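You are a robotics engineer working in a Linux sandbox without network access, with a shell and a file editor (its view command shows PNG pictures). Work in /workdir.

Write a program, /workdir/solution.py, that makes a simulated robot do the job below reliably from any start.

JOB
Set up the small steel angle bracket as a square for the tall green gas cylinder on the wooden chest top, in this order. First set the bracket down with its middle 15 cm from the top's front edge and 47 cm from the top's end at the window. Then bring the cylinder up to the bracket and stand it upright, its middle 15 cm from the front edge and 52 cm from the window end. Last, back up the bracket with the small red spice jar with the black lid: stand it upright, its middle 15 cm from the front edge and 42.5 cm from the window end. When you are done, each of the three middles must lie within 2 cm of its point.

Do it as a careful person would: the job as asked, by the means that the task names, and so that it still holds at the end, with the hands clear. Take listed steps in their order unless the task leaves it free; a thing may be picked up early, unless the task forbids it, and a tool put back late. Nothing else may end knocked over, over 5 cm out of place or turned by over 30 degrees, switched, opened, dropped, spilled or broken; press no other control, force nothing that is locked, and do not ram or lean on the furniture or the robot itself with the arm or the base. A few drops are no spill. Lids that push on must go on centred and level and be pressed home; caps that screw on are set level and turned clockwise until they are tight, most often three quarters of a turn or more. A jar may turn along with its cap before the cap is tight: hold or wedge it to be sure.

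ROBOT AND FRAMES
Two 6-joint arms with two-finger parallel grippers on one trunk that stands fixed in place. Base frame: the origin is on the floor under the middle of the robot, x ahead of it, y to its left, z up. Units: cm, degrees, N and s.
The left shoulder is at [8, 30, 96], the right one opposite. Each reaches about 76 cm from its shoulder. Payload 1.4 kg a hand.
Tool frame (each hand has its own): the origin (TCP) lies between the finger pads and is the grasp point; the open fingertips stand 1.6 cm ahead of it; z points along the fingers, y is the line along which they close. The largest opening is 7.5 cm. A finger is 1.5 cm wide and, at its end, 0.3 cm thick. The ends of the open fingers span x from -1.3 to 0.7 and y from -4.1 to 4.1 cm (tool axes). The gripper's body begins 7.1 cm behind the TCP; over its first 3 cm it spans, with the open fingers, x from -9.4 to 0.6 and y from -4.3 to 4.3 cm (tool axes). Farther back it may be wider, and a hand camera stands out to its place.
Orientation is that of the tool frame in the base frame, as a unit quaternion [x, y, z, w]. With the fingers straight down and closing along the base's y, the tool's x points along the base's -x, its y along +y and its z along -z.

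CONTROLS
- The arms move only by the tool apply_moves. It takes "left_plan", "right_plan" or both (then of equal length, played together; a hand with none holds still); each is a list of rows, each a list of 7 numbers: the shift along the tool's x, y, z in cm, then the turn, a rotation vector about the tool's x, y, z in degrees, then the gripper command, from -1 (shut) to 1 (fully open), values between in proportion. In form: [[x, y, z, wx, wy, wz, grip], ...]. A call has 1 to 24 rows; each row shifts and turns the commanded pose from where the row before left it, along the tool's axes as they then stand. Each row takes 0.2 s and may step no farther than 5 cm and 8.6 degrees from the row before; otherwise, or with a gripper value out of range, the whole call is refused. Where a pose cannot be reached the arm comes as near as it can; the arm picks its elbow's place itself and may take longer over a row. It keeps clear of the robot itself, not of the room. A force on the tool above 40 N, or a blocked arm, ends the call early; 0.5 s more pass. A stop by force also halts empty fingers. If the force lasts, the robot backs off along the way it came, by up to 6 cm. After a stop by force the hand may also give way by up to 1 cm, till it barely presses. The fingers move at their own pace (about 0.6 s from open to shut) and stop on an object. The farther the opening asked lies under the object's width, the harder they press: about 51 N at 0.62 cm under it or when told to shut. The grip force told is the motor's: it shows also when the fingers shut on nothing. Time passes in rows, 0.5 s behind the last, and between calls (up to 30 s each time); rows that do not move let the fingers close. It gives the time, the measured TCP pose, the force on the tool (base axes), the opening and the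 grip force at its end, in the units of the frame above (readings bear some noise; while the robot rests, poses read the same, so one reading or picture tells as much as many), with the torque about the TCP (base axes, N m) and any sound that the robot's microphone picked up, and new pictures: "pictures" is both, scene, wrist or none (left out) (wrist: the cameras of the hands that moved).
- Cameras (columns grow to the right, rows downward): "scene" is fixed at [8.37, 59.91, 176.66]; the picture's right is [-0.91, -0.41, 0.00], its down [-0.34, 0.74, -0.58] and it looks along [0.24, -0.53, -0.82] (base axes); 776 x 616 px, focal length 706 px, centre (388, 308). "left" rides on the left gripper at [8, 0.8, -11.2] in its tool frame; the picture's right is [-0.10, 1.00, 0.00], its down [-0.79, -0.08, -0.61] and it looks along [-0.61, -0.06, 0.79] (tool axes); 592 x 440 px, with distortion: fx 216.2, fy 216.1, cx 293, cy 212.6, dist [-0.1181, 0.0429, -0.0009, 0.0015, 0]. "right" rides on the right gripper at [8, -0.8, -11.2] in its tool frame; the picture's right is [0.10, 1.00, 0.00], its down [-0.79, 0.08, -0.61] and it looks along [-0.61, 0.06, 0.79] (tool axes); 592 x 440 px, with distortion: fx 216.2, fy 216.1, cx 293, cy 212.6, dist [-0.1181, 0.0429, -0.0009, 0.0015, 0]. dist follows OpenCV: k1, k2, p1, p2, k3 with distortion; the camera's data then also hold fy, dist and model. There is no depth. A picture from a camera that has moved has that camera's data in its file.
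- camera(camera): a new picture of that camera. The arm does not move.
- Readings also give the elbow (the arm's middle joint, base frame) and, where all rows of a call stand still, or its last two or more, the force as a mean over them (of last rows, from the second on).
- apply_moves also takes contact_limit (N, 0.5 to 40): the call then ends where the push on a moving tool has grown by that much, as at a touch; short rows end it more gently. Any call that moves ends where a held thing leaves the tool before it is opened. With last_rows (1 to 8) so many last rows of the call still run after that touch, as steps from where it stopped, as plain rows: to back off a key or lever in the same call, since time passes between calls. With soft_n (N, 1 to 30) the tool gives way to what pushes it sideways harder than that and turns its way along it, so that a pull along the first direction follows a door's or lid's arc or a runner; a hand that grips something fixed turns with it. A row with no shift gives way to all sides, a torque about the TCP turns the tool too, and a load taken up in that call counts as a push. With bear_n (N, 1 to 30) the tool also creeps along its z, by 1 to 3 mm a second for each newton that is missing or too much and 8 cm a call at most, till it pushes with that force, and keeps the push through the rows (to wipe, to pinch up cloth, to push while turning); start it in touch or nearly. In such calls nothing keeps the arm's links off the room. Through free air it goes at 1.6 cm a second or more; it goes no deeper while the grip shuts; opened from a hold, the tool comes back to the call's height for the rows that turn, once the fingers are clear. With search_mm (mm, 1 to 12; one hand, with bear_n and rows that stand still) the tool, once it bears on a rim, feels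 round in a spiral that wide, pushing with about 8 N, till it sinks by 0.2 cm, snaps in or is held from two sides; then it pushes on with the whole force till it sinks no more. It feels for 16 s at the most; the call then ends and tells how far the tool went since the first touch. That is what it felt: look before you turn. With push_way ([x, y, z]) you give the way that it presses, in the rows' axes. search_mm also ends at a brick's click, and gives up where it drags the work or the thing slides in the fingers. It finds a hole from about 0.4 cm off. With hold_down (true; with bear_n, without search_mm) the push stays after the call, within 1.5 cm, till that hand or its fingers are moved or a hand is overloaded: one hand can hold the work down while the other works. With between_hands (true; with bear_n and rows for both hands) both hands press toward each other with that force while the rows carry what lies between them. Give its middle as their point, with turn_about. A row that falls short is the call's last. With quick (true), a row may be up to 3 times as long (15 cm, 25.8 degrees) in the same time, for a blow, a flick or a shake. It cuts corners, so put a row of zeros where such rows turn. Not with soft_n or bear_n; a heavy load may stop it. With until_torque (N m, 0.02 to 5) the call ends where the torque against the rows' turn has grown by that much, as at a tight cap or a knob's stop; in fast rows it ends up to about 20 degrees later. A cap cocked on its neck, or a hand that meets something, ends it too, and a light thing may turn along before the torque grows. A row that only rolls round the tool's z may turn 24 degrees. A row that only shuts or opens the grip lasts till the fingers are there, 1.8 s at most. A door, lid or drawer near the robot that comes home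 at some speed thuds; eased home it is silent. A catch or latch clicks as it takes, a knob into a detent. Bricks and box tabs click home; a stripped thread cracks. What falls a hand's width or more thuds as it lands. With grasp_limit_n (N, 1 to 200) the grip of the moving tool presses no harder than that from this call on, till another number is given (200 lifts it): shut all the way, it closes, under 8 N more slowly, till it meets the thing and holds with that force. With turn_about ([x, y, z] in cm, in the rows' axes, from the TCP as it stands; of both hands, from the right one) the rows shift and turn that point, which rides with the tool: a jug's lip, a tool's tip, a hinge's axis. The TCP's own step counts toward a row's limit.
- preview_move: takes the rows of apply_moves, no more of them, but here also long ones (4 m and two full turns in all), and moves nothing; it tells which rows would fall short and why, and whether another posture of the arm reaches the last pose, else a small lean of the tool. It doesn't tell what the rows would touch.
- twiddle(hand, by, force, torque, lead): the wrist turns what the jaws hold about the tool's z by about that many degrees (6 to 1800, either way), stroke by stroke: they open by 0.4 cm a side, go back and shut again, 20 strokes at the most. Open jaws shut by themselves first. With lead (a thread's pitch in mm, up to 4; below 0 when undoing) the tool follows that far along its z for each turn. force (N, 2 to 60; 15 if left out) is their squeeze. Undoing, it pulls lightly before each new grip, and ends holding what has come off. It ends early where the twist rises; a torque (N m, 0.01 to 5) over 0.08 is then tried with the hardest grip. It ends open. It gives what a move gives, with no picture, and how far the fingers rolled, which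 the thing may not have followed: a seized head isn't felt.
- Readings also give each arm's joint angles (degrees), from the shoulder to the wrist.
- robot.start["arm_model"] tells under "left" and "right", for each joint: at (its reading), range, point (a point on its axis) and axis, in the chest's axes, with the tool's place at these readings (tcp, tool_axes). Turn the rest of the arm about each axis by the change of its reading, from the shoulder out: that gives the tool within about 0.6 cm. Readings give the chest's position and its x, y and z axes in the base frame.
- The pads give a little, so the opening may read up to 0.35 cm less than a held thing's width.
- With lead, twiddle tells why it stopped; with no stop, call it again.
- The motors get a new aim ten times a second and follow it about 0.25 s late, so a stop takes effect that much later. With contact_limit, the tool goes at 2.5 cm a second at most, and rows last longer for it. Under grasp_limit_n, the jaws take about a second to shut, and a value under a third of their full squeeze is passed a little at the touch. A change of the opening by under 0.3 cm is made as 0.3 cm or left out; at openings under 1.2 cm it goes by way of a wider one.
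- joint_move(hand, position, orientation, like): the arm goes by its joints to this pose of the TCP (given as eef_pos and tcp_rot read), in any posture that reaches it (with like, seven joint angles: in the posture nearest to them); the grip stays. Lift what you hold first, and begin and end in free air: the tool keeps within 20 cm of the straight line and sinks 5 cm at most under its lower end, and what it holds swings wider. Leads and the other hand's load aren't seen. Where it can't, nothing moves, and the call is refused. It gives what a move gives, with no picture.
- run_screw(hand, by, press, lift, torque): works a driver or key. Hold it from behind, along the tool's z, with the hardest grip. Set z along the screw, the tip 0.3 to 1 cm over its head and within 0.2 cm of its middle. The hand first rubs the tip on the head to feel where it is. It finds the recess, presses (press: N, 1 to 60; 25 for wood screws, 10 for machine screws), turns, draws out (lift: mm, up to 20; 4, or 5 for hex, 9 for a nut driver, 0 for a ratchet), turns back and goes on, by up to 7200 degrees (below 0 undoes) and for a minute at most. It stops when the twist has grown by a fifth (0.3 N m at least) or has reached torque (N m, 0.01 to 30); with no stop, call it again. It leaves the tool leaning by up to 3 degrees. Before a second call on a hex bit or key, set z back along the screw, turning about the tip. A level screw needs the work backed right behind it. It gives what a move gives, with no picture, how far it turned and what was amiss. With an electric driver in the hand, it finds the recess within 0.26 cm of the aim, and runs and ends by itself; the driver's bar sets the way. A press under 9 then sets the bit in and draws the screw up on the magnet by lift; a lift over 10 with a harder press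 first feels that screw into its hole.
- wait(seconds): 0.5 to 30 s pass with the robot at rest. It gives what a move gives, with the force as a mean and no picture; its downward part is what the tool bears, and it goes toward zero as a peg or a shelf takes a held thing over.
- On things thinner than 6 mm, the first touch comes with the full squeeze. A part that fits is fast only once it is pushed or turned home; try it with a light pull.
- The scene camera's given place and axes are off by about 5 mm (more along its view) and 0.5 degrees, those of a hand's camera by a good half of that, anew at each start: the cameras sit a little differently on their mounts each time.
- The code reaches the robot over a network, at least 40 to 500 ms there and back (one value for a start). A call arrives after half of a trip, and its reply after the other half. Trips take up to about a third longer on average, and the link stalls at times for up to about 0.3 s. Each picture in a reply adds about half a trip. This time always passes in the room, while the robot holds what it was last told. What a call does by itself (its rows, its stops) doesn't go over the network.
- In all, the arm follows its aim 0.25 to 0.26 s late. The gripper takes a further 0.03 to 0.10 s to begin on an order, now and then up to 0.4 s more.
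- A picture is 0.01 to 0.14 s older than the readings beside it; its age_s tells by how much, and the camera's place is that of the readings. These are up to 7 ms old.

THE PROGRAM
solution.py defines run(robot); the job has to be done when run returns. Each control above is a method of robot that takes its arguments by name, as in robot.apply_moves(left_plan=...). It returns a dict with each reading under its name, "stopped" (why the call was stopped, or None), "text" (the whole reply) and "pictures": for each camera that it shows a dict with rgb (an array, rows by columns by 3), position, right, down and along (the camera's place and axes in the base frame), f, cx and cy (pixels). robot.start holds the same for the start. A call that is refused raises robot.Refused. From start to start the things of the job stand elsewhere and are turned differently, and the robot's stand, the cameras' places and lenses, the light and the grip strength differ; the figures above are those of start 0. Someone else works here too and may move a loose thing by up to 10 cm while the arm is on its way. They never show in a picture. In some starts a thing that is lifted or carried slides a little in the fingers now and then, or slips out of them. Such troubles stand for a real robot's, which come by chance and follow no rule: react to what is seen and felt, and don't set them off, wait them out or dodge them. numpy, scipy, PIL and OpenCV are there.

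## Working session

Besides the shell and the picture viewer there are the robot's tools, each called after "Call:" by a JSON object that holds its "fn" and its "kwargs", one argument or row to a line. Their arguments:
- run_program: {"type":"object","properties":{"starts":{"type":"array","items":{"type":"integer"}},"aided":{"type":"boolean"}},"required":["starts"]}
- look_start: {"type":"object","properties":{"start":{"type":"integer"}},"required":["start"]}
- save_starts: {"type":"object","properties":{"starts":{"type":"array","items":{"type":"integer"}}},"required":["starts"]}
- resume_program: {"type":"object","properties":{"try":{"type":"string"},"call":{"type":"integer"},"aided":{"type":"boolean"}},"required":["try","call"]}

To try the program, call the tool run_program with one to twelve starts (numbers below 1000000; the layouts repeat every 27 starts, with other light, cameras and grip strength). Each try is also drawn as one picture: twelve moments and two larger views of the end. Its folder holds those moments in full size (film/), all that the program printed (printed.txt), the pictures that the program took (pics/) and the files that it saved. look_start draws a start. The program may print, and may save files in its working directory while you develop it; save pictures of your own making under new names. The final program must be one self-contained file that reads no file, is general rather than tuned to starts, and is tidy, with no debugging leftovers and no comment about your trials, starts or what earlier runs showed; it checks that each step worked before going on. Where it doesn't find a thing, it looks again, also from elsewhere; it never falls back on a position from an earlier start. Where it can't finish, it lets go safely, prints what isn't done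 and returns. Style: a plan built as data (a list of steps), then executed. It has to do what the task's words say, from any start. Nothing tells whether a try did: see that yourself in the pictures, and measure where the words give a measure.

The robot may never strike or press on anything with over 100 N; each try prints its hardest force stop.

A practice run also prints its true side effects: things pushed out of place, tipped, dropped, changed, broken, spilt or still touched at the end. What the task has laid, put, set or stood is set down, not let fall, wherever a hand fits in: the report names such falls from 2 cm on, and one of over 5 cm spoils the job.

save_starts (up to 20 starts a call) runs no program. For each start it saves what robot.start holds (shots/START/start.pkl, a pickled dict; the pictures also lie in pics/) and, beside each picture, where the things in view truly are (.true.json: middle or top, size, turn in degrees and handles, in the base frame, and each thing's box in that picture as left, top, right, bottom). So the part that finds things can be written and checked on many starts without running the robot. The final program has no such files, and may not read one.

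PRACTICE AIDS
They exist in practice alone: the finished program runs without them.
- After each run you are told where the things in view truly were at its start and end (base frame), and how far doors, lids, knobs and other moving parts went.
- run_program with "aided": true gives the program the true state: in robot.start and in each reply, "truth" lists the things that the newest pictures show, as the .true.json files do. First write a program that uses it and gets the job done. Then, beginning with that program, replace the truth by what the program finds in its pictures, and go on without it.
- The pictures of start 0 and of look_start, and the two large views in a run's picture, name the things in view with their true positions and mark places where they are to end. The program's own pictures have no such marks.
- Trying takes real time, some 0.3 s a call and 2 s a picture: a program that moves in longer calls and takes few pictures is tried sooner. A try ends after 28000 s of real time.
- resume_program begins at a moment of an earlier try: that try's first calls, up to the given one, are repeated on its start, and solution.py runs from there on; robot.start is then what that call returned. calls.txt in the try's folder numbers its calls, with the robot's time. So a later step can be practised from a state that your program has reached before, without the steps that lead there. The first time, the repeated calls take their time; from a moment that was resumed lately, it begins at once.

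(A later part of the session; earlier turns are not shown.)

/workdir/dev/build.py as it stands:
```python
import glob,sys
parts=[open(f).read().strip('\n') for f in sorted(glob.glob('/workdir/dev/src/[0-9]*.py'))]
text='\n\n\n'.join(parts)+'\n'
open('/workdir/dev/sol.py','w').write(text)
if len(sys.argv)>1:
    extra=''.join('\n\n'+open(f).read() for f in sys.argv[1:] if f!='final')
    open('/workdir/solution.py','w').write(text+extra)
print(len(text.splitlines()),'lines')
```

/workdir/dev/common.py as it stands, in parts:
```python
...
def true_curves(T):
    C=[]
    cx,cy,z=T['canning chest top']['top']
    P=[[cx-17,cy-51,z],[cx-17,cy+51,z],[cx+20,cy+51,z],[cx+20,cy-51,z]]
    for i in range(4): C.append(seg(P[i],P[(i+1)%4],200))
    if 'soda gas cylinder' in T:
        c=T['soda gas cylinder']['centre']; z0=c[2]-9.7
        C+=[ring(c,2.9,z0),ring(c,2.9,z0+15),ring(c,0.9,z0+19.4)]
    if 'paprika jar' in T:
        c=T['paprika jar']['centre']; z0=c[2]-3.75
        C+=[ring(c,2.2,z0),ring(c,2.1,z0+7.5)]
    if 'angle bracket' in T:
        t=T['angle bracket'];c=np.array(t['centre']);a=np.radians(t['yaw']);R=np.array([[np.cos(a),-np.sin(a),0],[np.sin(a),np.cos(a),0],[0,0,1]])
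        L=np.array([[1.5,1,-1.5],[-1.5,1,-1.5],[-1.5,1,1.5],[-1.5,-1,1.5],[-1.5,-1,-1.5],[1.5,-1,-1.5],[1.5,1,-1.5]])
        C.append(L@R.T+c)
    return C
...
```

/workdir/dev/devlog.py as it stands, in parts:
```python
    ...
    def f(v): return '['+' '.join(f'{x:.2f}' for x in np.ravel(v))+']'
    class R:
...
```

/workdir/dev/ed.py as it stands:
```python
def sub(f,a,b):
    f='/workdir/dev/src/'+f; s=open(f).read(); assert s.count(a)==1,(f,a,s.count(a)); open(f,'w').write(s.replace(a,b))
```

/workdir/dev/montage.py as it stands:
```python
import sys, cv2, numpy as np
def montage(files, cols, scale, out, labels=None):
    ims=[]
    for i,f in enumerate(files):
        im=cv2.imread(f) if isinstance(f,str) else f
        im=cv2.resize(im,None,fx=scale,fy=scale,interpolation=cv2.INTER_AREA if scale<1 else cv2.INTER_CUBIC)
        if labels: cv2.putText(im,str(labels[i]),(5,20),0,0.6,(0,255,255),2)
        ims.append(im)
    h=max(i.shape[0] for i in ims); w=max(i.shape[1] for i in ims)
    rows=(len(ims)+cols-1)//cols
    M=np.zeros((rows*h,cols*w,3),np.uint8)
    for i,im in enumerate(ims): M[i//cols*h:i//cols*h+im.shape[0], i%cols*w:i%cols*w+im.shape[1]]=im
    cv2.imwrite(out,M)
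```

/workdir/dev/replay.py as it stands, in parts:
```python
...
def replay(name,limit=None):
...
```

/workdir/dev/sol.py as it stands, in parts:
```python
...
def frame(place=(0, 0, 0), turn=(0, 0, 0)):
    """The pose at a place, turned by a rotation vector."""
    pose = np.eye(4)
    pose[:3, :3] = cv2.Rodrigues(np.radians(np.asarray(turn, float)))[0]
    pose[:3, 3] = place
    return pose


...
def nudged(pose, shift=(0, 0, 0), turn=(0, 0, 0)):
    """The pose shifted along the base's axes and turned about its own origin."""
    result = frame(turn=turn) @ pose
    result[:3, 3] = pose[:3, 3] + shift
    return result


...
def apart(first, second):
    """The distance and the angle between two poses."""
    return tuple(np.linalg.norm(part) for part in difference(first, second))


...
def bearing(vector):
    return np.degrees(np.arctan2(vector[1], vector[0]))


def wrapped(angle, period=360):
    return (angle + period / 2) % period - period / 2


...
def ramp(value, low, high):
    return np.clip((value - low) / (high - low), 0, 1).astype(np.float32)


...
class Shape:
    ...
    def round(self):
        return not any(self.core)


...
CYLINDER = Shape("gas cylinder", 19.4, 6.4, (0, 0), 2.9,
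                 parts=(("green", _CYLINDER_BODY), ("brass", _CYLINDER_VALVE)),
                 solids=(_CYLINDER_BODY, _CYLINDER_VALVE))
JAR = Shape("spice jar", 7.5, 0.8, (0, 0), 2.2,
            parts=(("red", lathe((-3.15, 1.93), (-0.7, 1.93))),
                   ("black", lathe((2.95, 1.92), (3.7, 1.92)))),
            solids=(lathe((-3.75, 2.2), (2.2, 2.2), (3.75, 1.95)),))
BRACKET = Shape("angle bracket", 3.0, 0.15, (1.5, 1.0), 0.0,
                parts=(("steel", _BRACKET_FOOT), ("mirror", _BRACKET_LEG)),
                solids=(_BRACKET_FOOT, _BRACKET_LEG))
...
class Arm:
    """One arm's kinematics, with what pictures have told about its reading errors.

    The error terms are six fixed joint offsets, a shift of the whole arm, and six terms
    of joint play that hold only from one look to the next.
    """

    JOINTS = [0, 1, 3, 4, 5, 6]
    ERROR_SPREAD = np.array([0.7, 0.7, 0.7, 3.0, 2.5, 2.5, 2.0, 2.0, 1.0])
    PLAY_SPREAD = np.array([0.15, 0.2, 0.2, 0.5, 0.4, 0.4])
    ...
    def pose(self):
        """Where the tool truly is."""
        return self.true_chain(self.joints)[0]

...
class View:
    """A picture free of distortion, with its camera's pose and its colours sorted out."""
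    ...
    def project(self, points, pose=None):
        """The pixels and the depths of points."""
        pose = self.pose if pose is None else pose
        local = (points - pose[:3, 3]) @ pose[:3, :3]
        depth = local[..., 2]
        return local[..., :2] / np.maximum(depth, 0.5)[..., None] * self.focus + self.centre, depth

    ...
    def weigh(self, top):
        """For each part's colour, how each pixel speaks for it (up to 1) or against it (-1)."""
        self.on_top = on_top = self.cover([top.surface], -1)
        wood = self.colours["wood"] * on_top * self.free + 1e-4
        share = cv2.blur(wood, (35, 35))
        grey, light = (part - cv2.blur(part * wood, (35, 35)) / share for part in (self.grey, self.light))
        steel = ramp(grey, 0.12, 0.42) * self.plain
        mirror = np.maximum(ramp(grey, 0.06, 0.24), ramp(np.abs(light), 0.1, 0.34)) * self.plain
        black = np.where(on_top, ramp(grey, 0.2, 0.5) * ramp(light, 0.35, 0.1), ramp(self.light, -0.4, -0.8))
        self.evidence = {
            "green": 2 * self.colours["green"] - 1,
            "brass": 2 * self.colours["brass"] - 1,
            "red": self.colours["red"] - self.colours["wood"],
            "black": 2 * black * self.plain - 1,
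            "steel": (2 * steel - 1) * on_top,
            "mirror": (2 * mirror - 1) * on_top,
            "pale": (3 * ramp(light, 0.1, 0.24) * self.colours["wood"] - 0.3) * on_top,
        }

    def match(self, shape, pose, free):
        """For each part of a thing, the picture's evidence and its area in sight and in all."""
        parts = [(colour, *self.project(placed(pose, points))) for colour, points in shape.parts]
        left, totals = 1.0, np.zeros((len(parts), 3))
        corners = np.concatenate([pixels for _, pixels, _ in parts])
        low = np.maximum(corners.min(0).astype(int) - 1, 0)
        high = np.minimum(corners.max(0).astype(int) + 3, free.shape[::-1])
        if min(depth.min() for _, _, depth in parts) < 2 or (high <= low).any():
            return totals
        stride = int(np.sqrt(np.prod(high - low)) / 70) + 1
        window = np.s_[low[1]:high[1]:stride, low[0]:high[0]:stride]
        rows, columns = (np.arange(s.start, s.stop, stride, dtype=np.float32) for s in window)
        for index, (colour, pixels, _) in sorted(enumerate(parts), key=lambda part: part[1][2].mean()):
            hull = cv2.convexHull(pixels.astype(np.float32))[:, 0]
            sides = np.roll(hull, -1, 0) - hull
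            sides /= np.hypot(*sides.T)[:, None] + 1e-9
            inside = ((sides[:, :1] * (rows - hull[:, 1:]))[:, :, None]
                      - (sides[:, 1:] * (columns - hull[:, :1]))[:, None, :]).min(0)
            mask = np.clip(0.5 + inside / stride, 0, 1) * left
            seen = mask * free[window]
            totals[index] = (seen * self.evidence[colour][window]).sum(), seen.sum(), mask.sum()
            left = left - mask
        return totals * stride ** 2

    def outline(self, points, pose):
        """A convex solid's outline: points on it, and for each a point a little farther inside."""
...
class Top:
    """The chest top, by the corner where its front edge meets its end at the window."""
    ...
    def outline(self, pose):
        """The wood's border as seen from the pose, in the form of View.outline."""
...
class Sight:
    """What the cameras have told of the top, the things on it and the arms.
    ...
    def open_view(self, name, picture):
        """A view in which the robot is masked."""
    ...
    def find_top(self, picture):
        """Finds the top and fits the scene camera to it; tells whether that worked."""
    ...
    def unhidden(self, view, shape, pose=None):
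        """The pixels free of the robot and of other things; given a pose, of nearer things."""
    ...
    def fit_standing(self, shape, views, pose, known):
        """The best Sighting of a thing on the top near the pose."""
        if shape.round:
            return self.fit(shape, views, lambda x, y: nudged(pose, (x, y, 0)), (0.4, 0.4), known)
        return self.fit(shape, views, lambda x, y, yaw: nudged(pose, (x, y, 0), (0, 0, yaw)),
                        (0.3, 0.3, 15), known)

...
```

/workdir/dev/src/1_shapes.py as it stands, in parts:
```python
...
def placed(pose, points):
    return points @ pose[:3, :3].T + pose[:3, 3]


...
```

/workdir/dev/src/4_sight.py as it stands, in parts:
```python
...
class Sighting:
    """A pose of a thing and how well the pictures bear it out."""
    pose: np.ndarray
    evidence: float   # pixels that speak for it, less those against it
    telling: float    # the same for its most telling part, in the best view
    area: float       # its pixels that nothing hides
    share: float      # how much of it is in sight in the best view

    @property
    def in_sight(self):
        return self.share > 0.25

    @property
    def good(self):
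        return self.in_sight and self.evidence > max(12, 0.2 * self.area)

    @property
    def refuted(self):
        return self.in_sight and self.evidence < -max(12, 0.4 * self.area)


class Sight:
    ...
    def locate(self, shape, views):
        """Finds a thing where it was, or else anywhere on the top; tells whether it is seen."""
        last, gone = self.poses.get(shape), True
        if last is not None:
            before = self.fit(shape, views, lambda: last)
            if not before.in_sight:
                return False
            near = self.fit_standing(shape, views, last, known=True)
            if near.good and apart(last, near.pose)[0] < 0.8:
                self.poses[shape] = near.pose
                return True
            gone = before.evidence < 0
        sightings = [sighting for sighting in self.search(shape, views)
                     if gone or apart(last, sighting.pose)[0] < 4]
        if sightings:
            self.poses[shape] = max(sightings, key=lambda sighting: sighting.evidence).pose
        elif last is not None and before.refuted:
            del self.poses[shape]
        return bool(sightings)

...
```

View /tmp/m3.png

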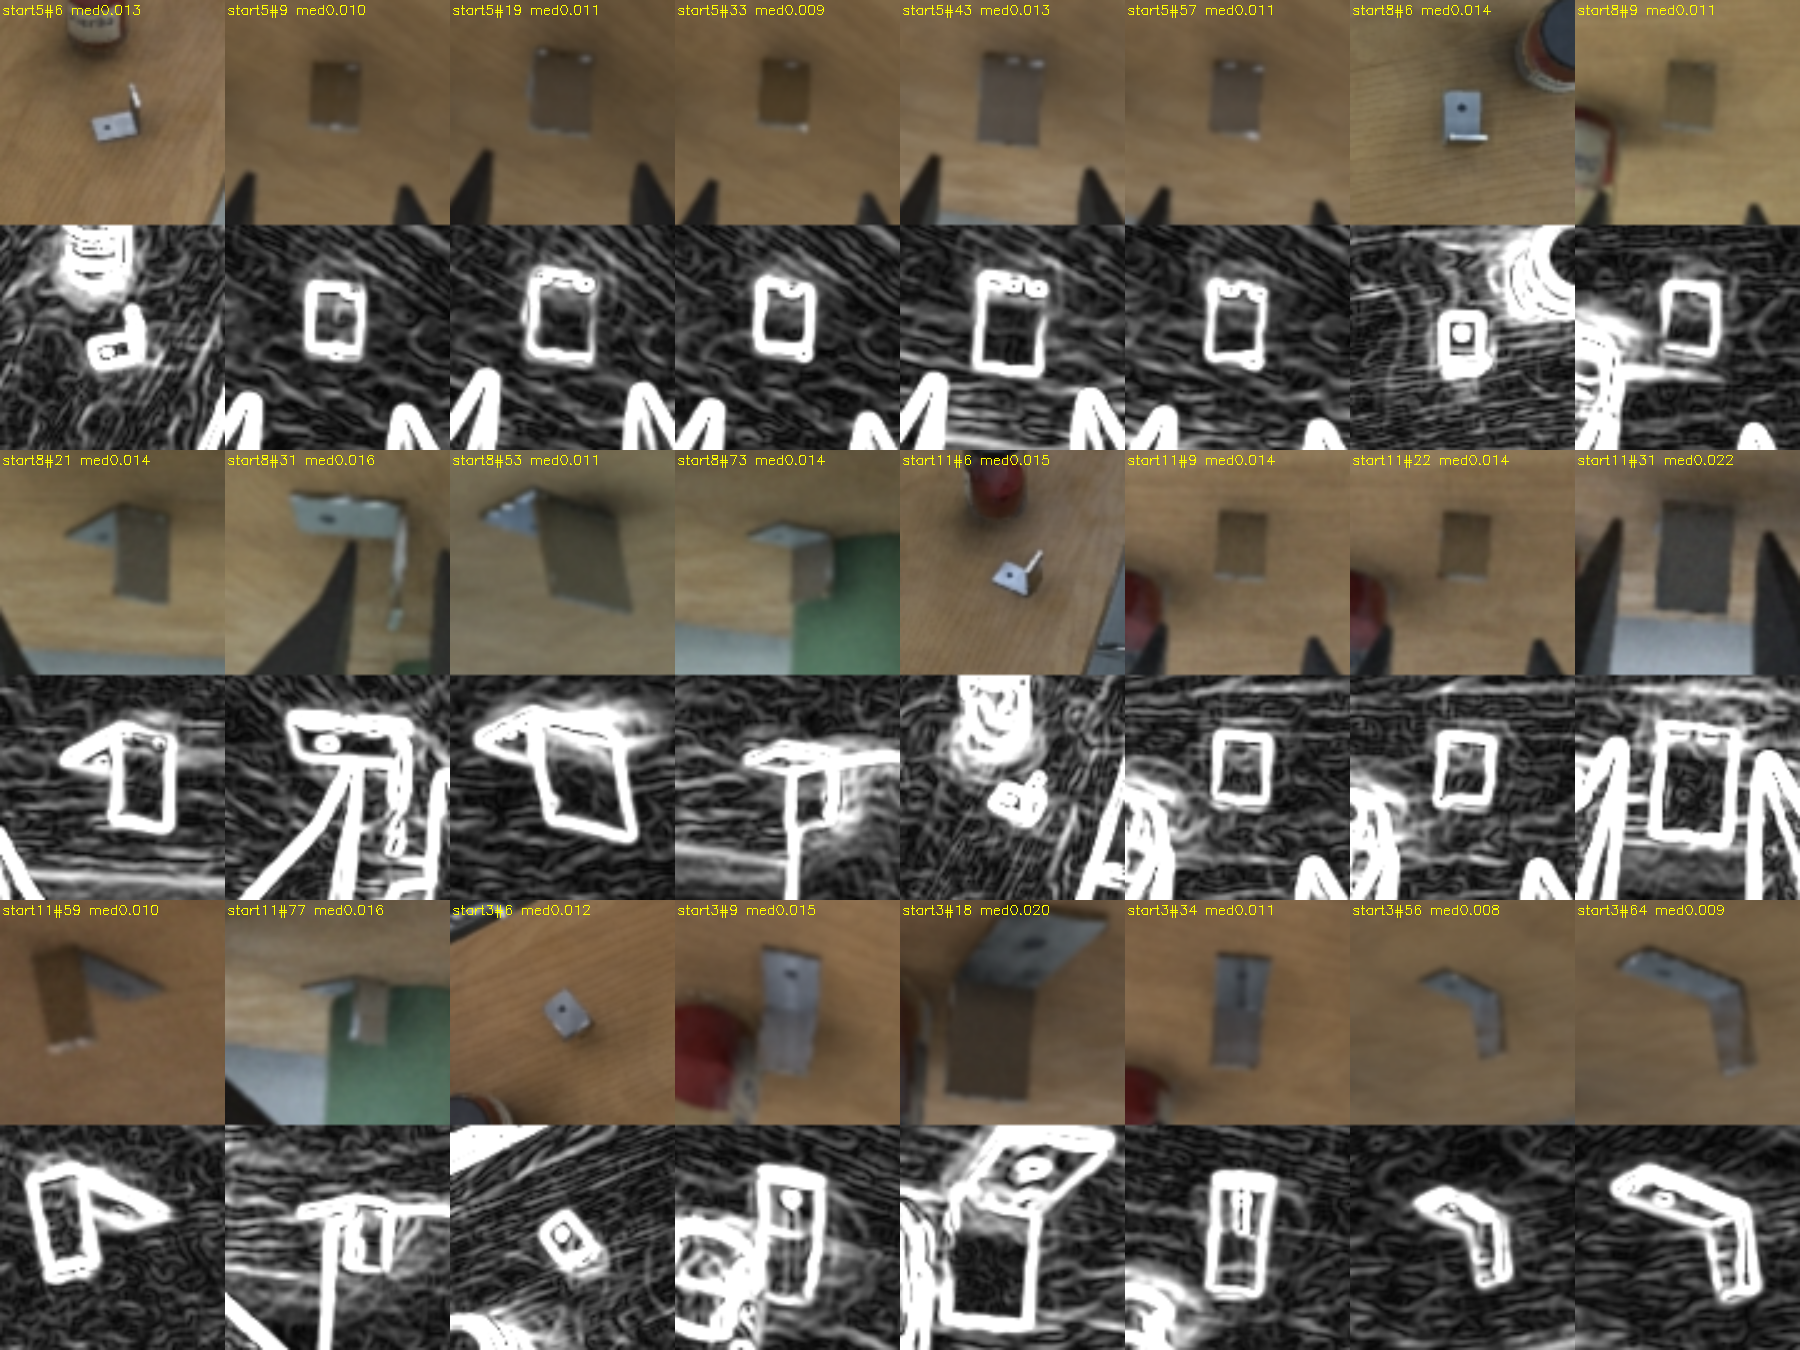

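```bash
cd /workdir/dev; python - <<'E'
from ed import sub
sub('3_view.py','''        self.evidence = {
''','''        soft = cv2.GaussianBlur(np.log(self.rgb + 6), (0, 0), 1.0)
        steepness = np.sqrt(np.sum(np.square(np.gradient(soft, axis=(0, 1))), 0).mean(2))
        edge = ramp(steepness, 0.02, 0.045) * ramp(steepness / (cv2.dilate(steepness, np.ones((5, 5))) + 1e-6), 0.2, 0.9)
        self.evidence = {
''')
sub('3_view.py','''            "mirror": (2 * mirror - 1) * on_top,
''','''            "mirror": (1.4 * mirror - 0.4) * on_top,
            "edge": 2 * edge - 1,
''')
sub('3_view.py','''        """For each part of a thing, the picture's evidence and its area in sight and in all."""
''','''        """For each part of a thing, the picture's evidence and its area in sight and in all.

        A part that mirrors the wood also counts by the edges along its outline.
        """
''')
sub('3_view.py','''corners.min(0).astype(int) - 1, 0)''','''corners.min(0).astype(int) - 2, 0)''')
sub('3_view.py','''corners.max(0).astype(int) + 3,''','''corners.max(0).astype(int) + 4,''')
sub('3_view.py','''            mask = np.clip(0.5 + inside / stride, 0, 1) * left
            seen = mask * free[window]
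            totals[index] = (seen * self.evidence[colour][window]).sum(), seen.sum(), mask.sum()
            left = left - mask
''','''            masks = {colour: np.clip(0.5 + inside / stride, 0, 1) * left}
            if colour == "mirror":
                masks["edge"] = np.clip(2 - np.abs(inside), 0, 1)
            for cue, mask in masks.items():
                seen = mask * free[window]
                totals[index] += (seen * self.evidence[cue][window]).sum(), seen.sum(), mask.sum()
            left = left - masks[colour]
''')
E
python build.py
cat > e2.py <<'E'
import glob,pickle,sys,itertools
from sol import *
def load(n):
    C=pickle.load(open(f'/tmp/cache_{n}.pkl','rb'))
    for i,g in itertools.groupby(C,key=lambda c:c['i']):
        g=list(g); vs=[]
        for c in g:
            P=c['pose']
            v=View(dict(position=P[:3,3],right=P[:3,0],down=P[:3,1],along=P[:3,2],f=c['focus'][0],fy=c['focus'][1],cx=c['centre'][0],cy=c['centre'][1],rgb=c['rgb']))
            v.free=c['free'].astype(np.float32); v.weigh(Top(c['corner'])); vs.append(v)
        yield i,vs,g[0]
def work(n):
    cv2.setNumThreads(1); gb=cv2.GaussianBlur
    cv2.GaussianBlur=lambda im,k,s: im if s==0.6 else gb(im,k,s)
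    rng=np.random.default_rng(0); S=Sight({}); R=[]
    for i,vs,c in load(n):
        T=c['truth']
        for kind,views in (('all',vs),('hand',vs[:-1])):
            if kind=='hand' and len(vs)==3: continue
            for rep in range(2):
                p=nudged(T,(*rng.normal(0,0.15,2),0),(0,0,rng.normal(0,4)))
                s=S.fit_standing(BRACKET,views,p,True)
                if s.in_sight: R.append((n,i,kind,0,s.evidence/s.area,s.good,*(s.pose-T)[:2,3],wrapped(bearing(s.pose[:3,0])-bearing(T[:3,0])),s.share))
            for rep in range(4):
                a=rng.uniform(0,6.3); d=rng.uniform(1.5,3) if rep==0 else rng.uniform(3,10)
                p=nudged(T,(d*np.cos(a),d*np.sin(a),0))
                if p[0,3]<c['corner'][0]+3 or any(np.linalg.norm((q-p)[:2,3])<4.2 for k,q in c['others'].items() if k!=BRACKET.name): continue
                S.poses={sh:c['others'][sh.name] for sh in (CYLINDER,JAR) if sh.name in c['others']}
                s=S.fit_standing(BRACKET,views,p,True); S.poses={}
                if s.in_sight: R.append((n,i,kind,d,s.evidence/s.area,s.good and apart(p,s.pose)[0]<0.8,0,0,0,s.share))
    cv2.GaussianBlur=gb
    return R
if __name__=='__main__':
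    from multiprocessing import Pool
    names=[f[11:-4] for f in sorted(glob.glob('/tmp/cache_*.pkl'))]
    with Pool(2) as p: R=sum(p.map(work,names),[])
    for kind in ('all','hand'):
        A=[r for r in R if r[2]==kind and r[3]==0]; X=np.array([r[4:] for r in A],float); e=np.hypot(X[:,2],X[:,3])
        print(kind,'true n',len(A),'good',X[:,1].mean().round(3),'ratio pct',np.percentile(X[:,0],[0,2,10,50]).round(2),'err',np.percentile(e,[50,90,100]).round(2),'yaw',np.percentile(abs(X[:,4]),[50,90,100]).round(0))
        print('   bad',[(r[0][4:],r[1],round(r[4],2),round(r[6],1),round(r[7],1),round(r[8]),round(r[9],1)) for r,ee in zip(A,e) if not r[5] or ee>0.5 or abs(r[8])>20][:14])
        for lo,hi in ((1,3),(3,11)):
            A=[r for r in R if r[2]==kind and lo<r[3]<=hi]; X=np.array([r[4:] for r in A],float)
            print(kind,'false',lo,'n',len(A),'good',X[:,1].mean().round(3),'ratio pct',np.percentile(X[:,0],[50,90,98,100]).round(2),[(r[0][4:],r[1],round(r[3],1),round(r[4],2),round(r[9],1)) for r in A if r[5]][:8])
E
export OMP_NUM_THREADS=1 OPENBLAS_NUM_THREADS=1; time python e2.py 2>&1 | sed 's/np.float64//g'
```

```text
1228 lines
all true n 252 good 0.909 ratio pct [-0.    0.09  0.2   0.42] err [0.11 0.24 0.74] yaw [ 2.  6. 45.]
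   bad [('start11', 63, (0.56), (0.2), (0.7), -45, (0.4)), ('start11', 65, (0.14), (0.1), (0.3), -7, (0.8)), ('start11', 83, (0.19), (-0.1), (0.1), 3, (1.0)), ('start11', 83, (0.19), (-0.1), (0.1), 3, (1.0)), ('start11', 89, (0.07), (-0.1), (0.2), 20, (1.0)), ('start11', 89, (0.1), (-0.1), (0.1), 3, (0.9)), ('start11', 91, (0.08), (-0.1), (0.1), 4, (1.0)), ('start11', 91, (0.08), (-0.1), (0.1), 4, (1.0)), ('start3', 24, (0.17), (-0.1), (0.2), -8, (1.0)), ('start3', 24, (0.17), (-0.1), (0.2), -8, (1.0)), ('start3', 81, (-0.0), (0.0), (0.1), -2, (1.0)), ('start3', 81, (-0.0), (0.0), (0.1), -2, (1.0)), ('start3', 85, (0.09), (0.1), (0.2), -2, (1.0)), ('start3', 85, (0.09), (0.0), (0.1), -2, (1.0))]
all false 1 n 114 good 0.009 ratio pct [0.38 0.57 0.69 0.73] [('start11', 91, 3.0, (0.21), (0.4))]
all false 3 n 271 good 0.0 ratio pct [-0.7   0.36  0.61  0.67] []
hand true n 184 good 0.799 ratio pct [-0.16  0.    0.13  0.34] err [0.18 0.33 0.82] yaw [ 3.  6. 36.]
   bad [('start11', 63, (0.08), (0.1), (0.3), -7, (0.8)), ('start11', 65, (0.44), (0.4), (0.7), -36, (0.4)), ('start11', 75, (0.19), (-0.1), (0.1), 4, (1.0)), ('start11', 75, (0.2), (0.0), (0.2), 4, (1.0)), ('start11', 79, (0.19), (-0.0), (0.2), 3, (1.0)), ('start11', 79, (0.18), (-0.1), (-0.0), 3, (1.0)), ('start11', 83, (0.14), (0.0), (0.3), 3, (1.0)), ('start11', 83, (0.14), (-0.1), (0.2), 4, (1.0)), ('start11', 85, (0.18), (-0.1), (0.1), 5, (1.0)), ('start11', 85, (0.18), (-0.1), (0.2), 5, (1.0)), ('start11', 87, (0.17), (-0.2), (0.2), 24, (1.0)), ('start11', 87, (0.18), (-0.1), (0.2), 6, (1.0)), ('start11', 89, (0.1), (-0.1), (0.1), 4, (0.9)), ('start11', 89, (0.1), (-0.1), (0.1), 3, (0.9))]
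hand false 1 n 80 good 0.012 ratio pct [0.28 0.59 0.75 0.85] [('start3', 87, 1.6, (0.35), (1.0))]
hand false 3 n 161 good 0.006 ratio pct [-0.59  0.31  0.58  0.72] [('start3', 24, 3.0, (0.44), (1.0))]
real	0m16.546s
user	0m29.149s
sys	0m0.975s
```

```bash
cd /workdir/dev; cat > e3.py <<'E'
from e2 import *
from montage import montage
gb=cv2.GaussianBlur; cv2.GaussianBlur=lambda im,k,s: im if s==0.6 else gb(im,k,s)
ims=[]
for spec in sys.argv[1:]:
    n,cs=spec.split(':'); cs=[int(x) for x in cs.split(',')]
    for i,vs,c in load(n):
        if i not in cs: continue
        for v in vs:
            px,d=v.project(c['truth'][:3,3]); u,w=px.astype(int); H=45
            if d<2 or not(0<u<v.free.shape[1] and 0<w<v.free.shape[0]): continue
            def crop(a): return cv2.resize(cv2.copyMakeBorder(a.astype(np.float32),H,H,H,H,0)[w:w+2*H,u:u+2*H],None,fx=2.5,fy=2.5)
            im=crop(v.rgb[...,::-1]*(0.5+0.5*v.free[...,None])*1.3).clip(0,255).astype(np.uint8)
            ev=crop(np.dstack([v.evidence[k] for k in ('steel','mirror','edge')])*127+127).clip(0,255).astype(np.uint8)
            for _,pts in BRACKET.parts:
                h=cv2.convexHull(((v.project(placed(c['truth'],pts))[0]-(u-H,w-H)+0.5)*2.5).astype(np.int32))
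                cv2.polylines(ev,[h],True,(0,255,255))
            m=v.match(BRACKET,c['truth'],v.free)
            im=np.vstack([im,ev]); cv2.putText(im,f"{n[4:]}#{i}",(2,14),0,0.45,(0,255,255)); cv2.putText(im,' '.join(f'{a:.0f}/{b:.0f}' for a,b,_ in m),(2,30),0,0.45,(0,255,255)); ims.append(im)
montage(ims,8,1,'/tmp/m3.png')
E
python e3.py 011_start11:63,65,75,83,89,91,96 011_start3:24,81,85,96
```

```text
(no output)
```

View /tmp/m3.png

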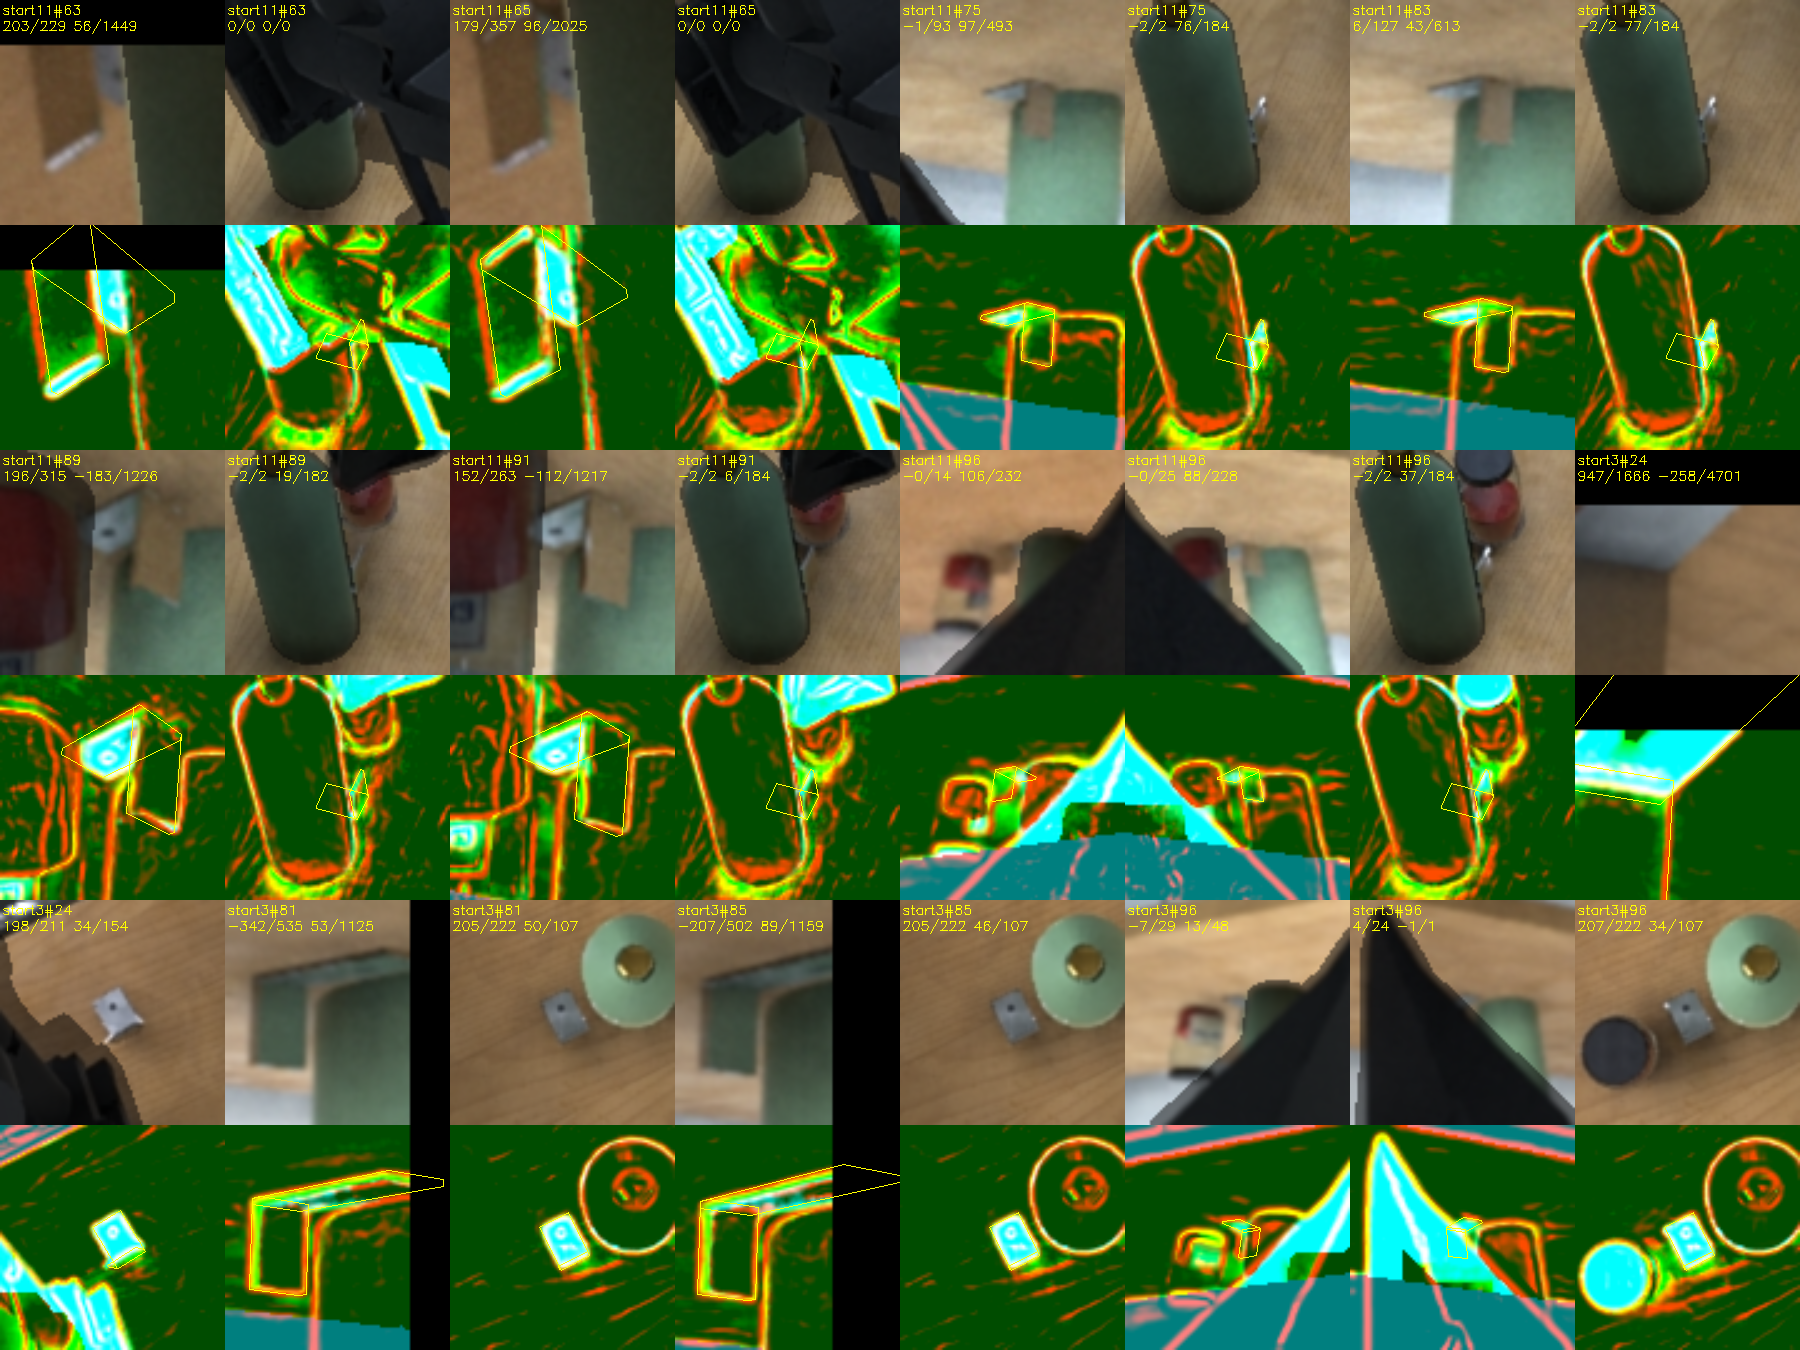

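```bash
cd /workdir/dev; python - <<'E'
from ed import sub
sub('3_view.py','''            masks = {colour: np.clip(0.5 + inside / stride, 0, 1) * left}
            if colour == "mirror":
                masks["edge"] = np.clip(2 - np.abs(inside), 0, 1)
            for cue, mask in masks.items():
                seen = mask * free[window]
                totals[index] += (seen * self.evidence[cue][window]).sum(), seen.sum(), mask.sum()
            left = left - masks[colour]
''','''            face = np.clip(0.5 + inside / stride, 0, 1) * left
            left, cues = left - face, {colour: face}
            if colour == "mirror":
                rim = np.clip(2 - np.abs(inside), 0, 1)
                cues = {"edge": rim, colour: face * min(1, 0.7 * rim.sum() / (face.sum() + 1))}
            for cue, mask in cues.items():
                seen = mask * free[window]
                totals[index] += (seen * self.evidence[cue][window]).sum(), seen.sum(), mask.sum()
''')
sub('4_sight.py','''    @property
    def refuted(self):''','''    @property
    def likely(self):
        return self.in_sight and self.evidence > max(12, 0.05 * self.area)

    @property
    def refuted(self):''')
sub('4_sight.py','if near.good and apart','if near.likely and apart')
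E
python build.py; sed -i 's/s\.good/s.likely/g' e2.py
export OMP_NUM_THREADS=1 OPENBLAS_NUM_THREADS=1; time python e2.py 2>&1 | sed 's/np.float64//g'; python replay.py 011_start3 011_start5 011_start8 011_start11
```

```text
1233 lines
all true n 252 good 0.992 ratio pct [0.05 0.19 0.27 0.46] err [0.11 0.23 0.33] yaw [ 2.  5. 13.]
   bad [('start3', 81, (0.05), (0.0), (0.1), -2, (1.0)), ('start3', 81, (0.05), (0.0), (0.1), -2, (1.0))]
all false 1 n 114 good 0.009 ratio pct [0.42 0.59 0.67 0.76] [('start11', 91, 3.0, (0.26), (0.3))]
all false 3 n 272 good 0.0 ratio pct [-0.75  0.18  0.56  0.65] []
hand true n 186 good 0.957 ratio pct [-0.16  0.02  0.2   0.4 ] err [0.19 0.38 0.48] yaw [ 3.  5. 20.]
   bad [('start3', 81, (-0.16), (0.1), (0.2), -2, (1.0)), ('start3', 81, (-0.16), (0.0), (0.1), -2, (1.0)), ('start3', 85, (0.01), (0.1), (0.2), 5, (1.0)), ('start3', 85, (0.01), (0.1), (0.2), 5, (1.0)), ('start5', 11, (0.03), (0.1), (-0.2), 5, (1.0)), ('start5', 11, (0.03), (0.1), (-0.2), 6, (1.0)), ('start5', 19, (0.02), (-0.0), (-0.3), 5, (1.0)), ('start5', 19, (0.02), (-0.0), (-0.3), 5, (1.0))]
hand false 1 n 81 good 0.012 ratio pct [0.33 0.6  0.77 0.95] [('start8', 59, 1.5, (0.11), (1.0))]
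hand false 3 n 161 good 0.0 ratio pct [-0.73 -0.3   0.47  0.67] []
011_start3 gas cylinder:0.20 spice jar:0.30 angle bracket:0.53
# 81 cyli [-0.02 -0.05  0.00] jar [ 0.06 -0.14  0.05] brac [-0.11  0.49  0.00] y-122
# 85 cyli [-0.03 -0.05  0.00] jar*[-0.06 -0.00  0.02] lean 0.1/0 brac [-0.10  0.52  0.00] y-121
# 87 cyli [-0.00 -0.07  0.00] jar*[ 0.01 -0.07  0.06] lean 0.4/0 brac [ 0.21  0.40  0.00] y-123
# 89 cyli [ 0.02 -0.04  0.00] jar*[-0.02  0.03  0.00] lean 0.1/0 brac [-0.04 -0.13  0.00] y-101
# 91 cyli [ 0.02 -0.02  0.00] jar*[-0.02 -0.06 -0.01] lean 0.2/0 brac [-0.01 -0.32  0.00] y-103
# 96 cyli [ 0.01 -0.05  0.00] jar [-0.05 -0.06  0.05] brac [ 0.05 -0.02  0.00] y-177
011_start5 gas cylinder:0.13 spice jar:0.70 angle bracket:0.31
# 11 cyli [ 0.05 -0.02  0.00] jar [ 0.07 -0.55  0.05] brac [ 0.05 -0.22  0.00] y   6
# 14 cyli [ 0.01 -0.01  0.00] jar [ 0.10 -0.54  0.05] brac [ 0.05 -0.15  0.00] y  -1
# 17 cyli [ 0.02 -0.05  0.00] jar [ 0.09 -0.55  0.05] brac [ 0.03 -0.25  0.00] y   4
# 19 cyli [ 0.05 -0.05  0.00] jar [ 0.09 -0.57  0.05] brac [ 0.01 -0.28  0.00] y   5
# 22 cyli [ 0.02 -0.00  0.00] jar [ 0.10 -0.51  0.05] brac [ 0.04 -0.15  0.00] y  -2
# 25 cyli [ 0.03 -0.02  0.00] jar [ 0.10 -0.51  0.05] brac [ 0.04 -0.18  0.00] y   5
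# 27 cyli [ 0.09 -0.10  0.00] jar [ 0.10 -0.51  0.05] brac [ 0.01 -0.23  0.00] y   6
# 30 cyli [ 0.01  0.01  0.00] jar [ 0.10 -0.51  0.05] brac [ 0.04 -0.13  0.00] y  -1
# 33 cyli [ 0.03 -0.01  0.00] jar [ 0.11 -0.53  0.05] brac [ 0.04 -0.26  0.00] y   3
# 35 cyli [ 0.03 -0.02  0.00] jar [ 0.07 -0.61  0.05] brac [ 0.01 -0.31  0.00] y   6
# 38 cyli [ 0.01  0.00  0.00] jar [ 0.11 -0.54  0.05] brac [ 0.05 -0.15  0.00] y  -2
# 41 cyli [ 0.03 -0.01  0.00] jar [ 0.11 -0.50  0.05] brac [ 0.02 -0.23  0.00] y   4
# 43 cyli [ 0.02 -0.00  0.00] jar [ 0.02 -0.54  0.05] brac [ 0.04 -0.25  0.00] y   5
# 49 cyli [ 0.03 -0.02  0.00] jar [ 0.11 -0.50  0.05] brac [ 0.03 -0.20  0.00] y   5
# 51 cyli [ 0.04 -0.03  0.00] jar [ 0.09 -0.61  0.05] brac [-0.01 -0.31  0.00] y   7
# 54 cyli [ 0.00  0.01  0.00] jar [ 0.10 -0.53  0.05] brac [ 0.04 -0.14  0.00] y  -1
# 57 cyli [ 0.05 -0.02  0.00] jar [ 0.09 -0.50  0.05] brac [ 0.04 -0.23  0.00] y   5
# 59 cyli [ 0.06 -0.03  0.00] jar [ 0.08 -0.51  0.05] brac [ 0.02 -0.26  0.00] y   5
# 62 cyli [ 0.02 -0.01  0.00] jar [ 0.08 -0.49  0.05] brac [ 0.03 -0.14  0.00] y  -1
# 65 cyli [-0.02  0.05  0.00] jar?[ 0.08 -0.49  0.05] brac [ 0.11  0.02  0.00] y  -5
# 69 cyli [-0.04  0.06  0.00] jar?[ 0.07 -0.02  0.05] brac [ 0.13  0.04  0.00] y   1
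# 75 cyli [ 0.02  0.02  0.00] jar [ 0.09 -0.51  0.05] brac [ 0.09 -0.24  0.00] y   2
# 77 cyli [ 0.02  0.02  0.00] jar [ 0.09 -0.51  0.05] brac [ 0.04 -0.15  0.00] y  -1
# 80 cyli [ 0.02  0.00  0.00] jar [ 0.07 -0.50  0.05] brac [ 0.03 -0.20  0.00] y   4
# 82 cyli [ 0.06 -0.03  0.00] jar [ 0.07 -0.51  0.05] brac [ 0.05 -0.21  0.00] y   5
# 85 cyli [ 0.01 -0.00  0.00] jar [ 0.08 -0.50  0.05] brac [ 0.03 -0.12  0.00] y  -1
# 88 cyli [ 0.04 -0.03  0.00] jar [ 0.10 -0.52  0.05] brac [-0.02 -0.25  0.00] y   4
# 90 cyli [ 0.03 -0.02  0.00] jar [ 0.07 -0.59  0.05] brac [-0.03 -0.29  0.00] y   7
# 93 cyli [ 0.02  0.00  0.00] jar [ 0.11 -0.55  0.05] brac [ 0.01 -0.15  0.00] y   0
# 96 cyli [-0.02  0.06  0.00] jar?[ 0.11 -0.55  0.05] brac [ 0.09  0.02  0.00] y  -3
#100 cyli [-0.02  0.06  0.00] jar [-0.23  0.66  0.05] brac [ 0.13  0.06  0.00] y   1
011_start8 gas cylinder:0.35 spice jar:0.19 angle bracket:0.30
# 29 cyli [-0.09  0.04  0.00] jar?[ 0.00  0.03  0.05] brac [-0.04  0.10  0.00] y   3
011_start11 gas cylinder:0.39 spice jar:0.26 angle bracket:0.25
# 41 cyli [-0.15  0.16  0.00] jar?LOST brac*[-0.18  0.09  0.01] y   2 lean 0.1/0
real	0m15.661s
user	0m28.021s
sys	0m0.897s
```

```bash
cd /workdir/dev; cat > e4.py <<'E'
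from replay import *
from montage import montage
shape={'jar':JAR,'cyl':CYLINDER,'bra':BRACKET}[sys.argv[1]]
keys={JAR:('black','red','red'),CYLINDER:('brass','green','green'),BRACKET:('steel','mirror','edge')}[shape]
ims=[]; H=int(os.environ.get('H',60)); k=225/(2*H)
for spec in sys.argv[2:]:
    n,cs=spec.split(':'); cs=[int(x) for x in cs.split(',')]
    for i,sight,vs,truth,_ in replay(n):
        if i>max(cs): break
        if i not in cs or shape not in truth: continue
        T=truth[shape][0]
        for v in vs:
            px,d=v.project(T[:3,3]); u,w=px.astype(int)
            if d<2 or not(-H/2<u<v.free.shape[1]+H/2 and -H/2<w<v.free.shape[0]+H/2): continue
            free=sight.unhidden(v,shape,T)
            def crop(a): return cv2.resize(cv2.copyMakeBorder(a.astype(np.float32),2*H,2*H,2*H,2*H,0)[w+H:w+3*H,u+H:u+3*H],None,fx=k,fy=k)
            im=crop(v.rgb[...,::-1]*(0.5+0.5*free[...,None])*1.3).clip(0,255).astype(np.uint8)
            ev=crop(np.dstack([v.evidence[q] for q in keys])*127+127).clip(0,255).astype(np.uint8)
            for pose,col in ((T,(0,255,0)),(sight.poses.get(shape),(255,0,255))):
                if pose is None: continue
                for _,pts in shape.parts:
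                    h=cv2.convexHull(((v.project(placed(pose,pts))[0]-(u-H,w-H)+0.5)*k).astype(np.int32))
                    cv2.polylines(ev,[h],True,col)
            m=v.match(shape,T,free)
            im=np.vstack([im,ev]); cv2.putText(im,f"{n[4:]}#{i}",(2,14),0,0.45,(0,255,255)); cv2.putText(im,' '.join(f'{a:.0f}/{b:.0f}' for a,b,_ in m),(2,30),0,0.45,(0,255,255)); ims.append(im)
montage(ims,8,1,'/tmp/m3.png')
E
python e4.py jar 011_start5:6,11,65,69,100 011_start11:39,41 011_start8:29
```

```text
(no output)
```

View /tmp/m3.png

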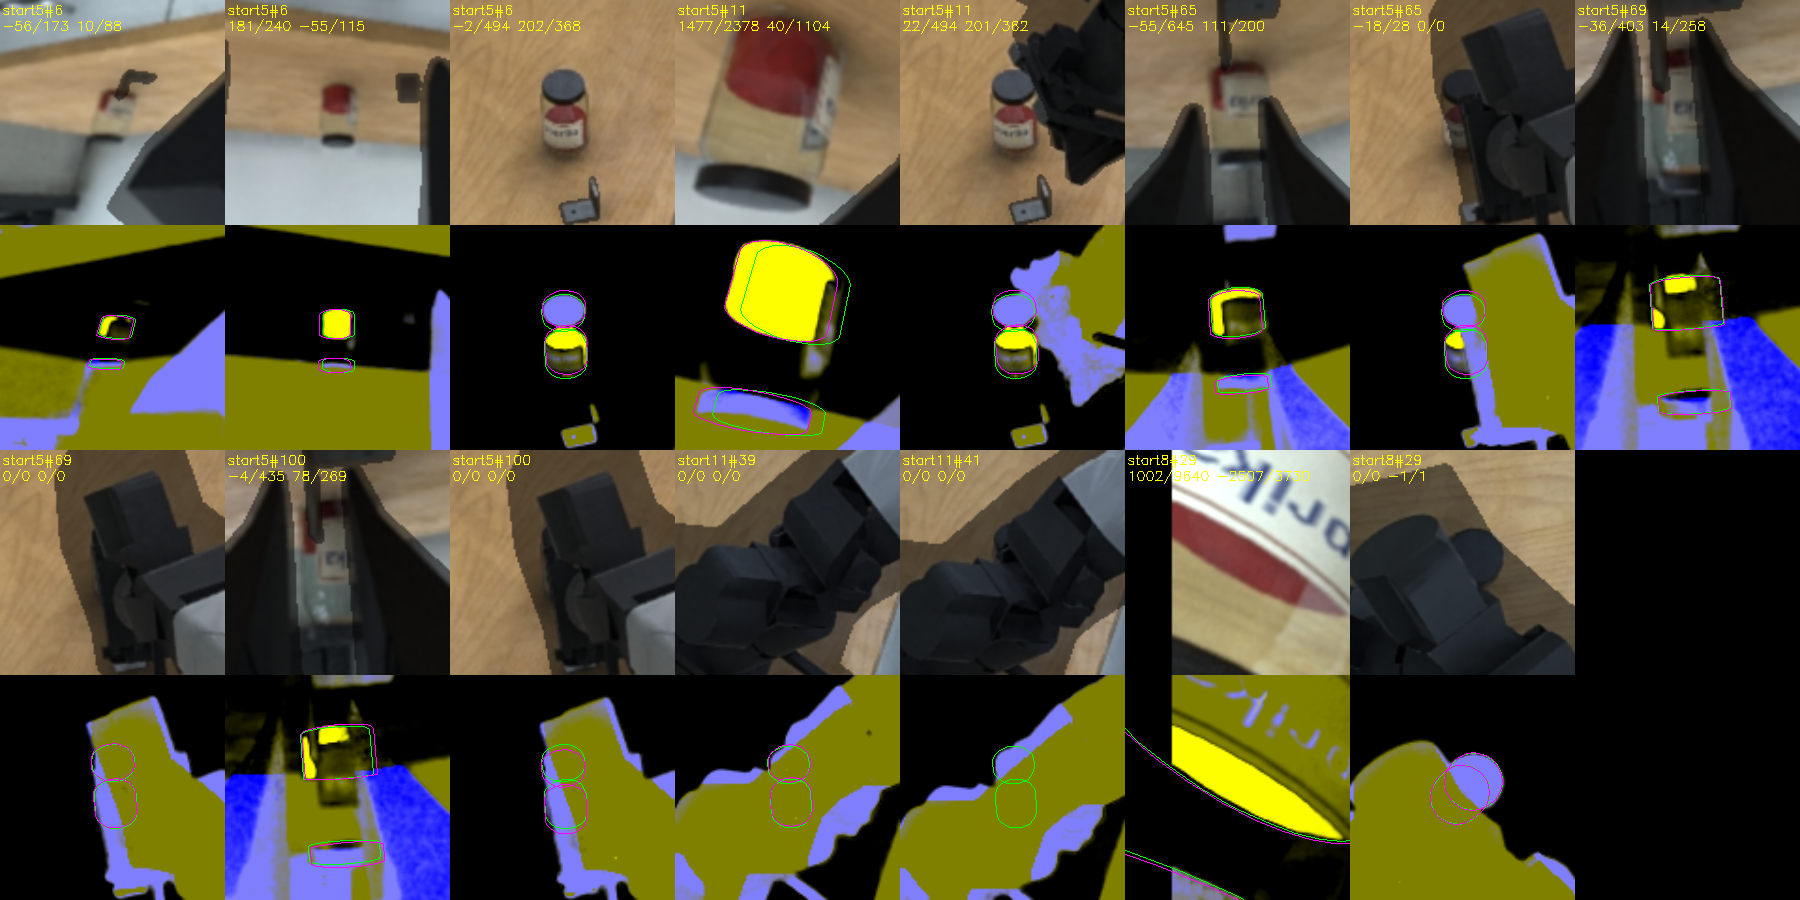

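```bash
cd /workdir/dev; cat t5.py; cat > e5.py <<'E'
from common import *
from sol import *
from montage import montage
ims=[]
for s in range(0,40):
    d,T=load(s)
    arms={k:Arm(k,d) for k in ('left','right')}; S=Sight(arms); S.find_top(d['pictures']['scene'])
    v=S.open_view('scene',d['pictures']['scene']); v.weigh(S.top)
    off=S.top.corner-(np.array(T['canning chest top']['top'])-(17,51,0))
    P=frame(np.array(T['paprika jar']['centre'])+off); u,w=v.project(P[:3,3])[0].astype(int); H=32;k=3.5
    def crop(a): return cv2.resize(cv2.copyMakeBorder(a.astype(np.float32),2*H,2*H,2*H,2*H,0)[w+H:w+3*H,u+H:u+3*H],None,fx=k,fy=k)
    im=crop(v.rgb[...,::-1]*1.3).clip(0,255).astype(np.uint8)
    ev=crop(np.dstack([v.evidence[q] for q in ('black','red','red')])*127+127).clip(0,255).astype(np.uint8)
    for _,pts in JAR.parts:
        h=cv2.convexHull(((v.project(placed(P,pts))[0]-(u-H,w-H)+0.5)*k).astype(np.int32)); cv2.polylines(ev,[h],True,(0,255,0))
    im=np.vstack([im,ev]); cv2.putText(im,str(s),(2,14),0,0.45,(0,255,255)); ims.append(im)
montage(ims[:24],8,1,'/tmp/m3.png')
E
python e5.py
```

```text
import sys,time
from common import runlog,load
from sol import *
np.set_printoptions(precision=2,suppress=True,linewidth=200)
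D=[]
for n in ['003_start3']+[f'004_start{n}' for n in (0,2,9,14,17,24,34,38)]:
    L=runlog(n)
    for s in ('left','right'):
        row=[]
        for i in (2,3,5,14):
            if s not in L[i][1].get('pictures',{}): continue
            arms={s:Arm(s,L[0][1]) for s in ('left','right')}; S=Sight(arms)
            for a in arms.values(): a.read(L[i][1])
            if arms[s].opening<3: continue
            m=arms[s].mount; S.fit_mount(s,L[i][1]['pictures'][s]); d=difference(m,arms[s].mount)[0]; row.append(d)
        D.append(row[0]); print(n,s,*row)
print(np.mean(D,0),np.std(D,0))
for n in range(40):
    d,T=load(n); arms={s:Arm(s,d) for s in ('left','right')}; S=Sight(arms)
    ok=S.find_top(d['pictures']['scene']); cx,cy,_=T['canning chest top']['top']
    if not ok: print(n,'no top'); continue
    off=S.top.corner-[cx-17,cy-51,88.5]
    S.look({'scene':d['pictures']['scene']},(CYLINDER,JAR,BRACKET,KNOB)); out=''
    for sh,nm in {CYLINDER:'soda gas cylinder',JAR:'paprika jar',BRACKET:'angle bracket',KNOB:'spare wooden knob'}.items():
        if sh in S.poses and nm in T:
            e=S.poses[sh][:2,3]-off[:2]-T[nm]['centre'][:2]
            out+=f" {nm.split()[-1][:4]}{' ' if sh in S.seen else '?'}{e[0]:5.2f},{e[1]:5.2f}"
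            if sh is BRACKET: out+=f" yaw{wrapped(bearing(S.poses[sh][:3,0])-T[nm]['yaw']):5.0f}"
        else: out+=f" {nm.split()[-1][:4]} {'GHOST' if sh in S.poses else 'LOST '}      "
    print(n,off[:2],out)
```

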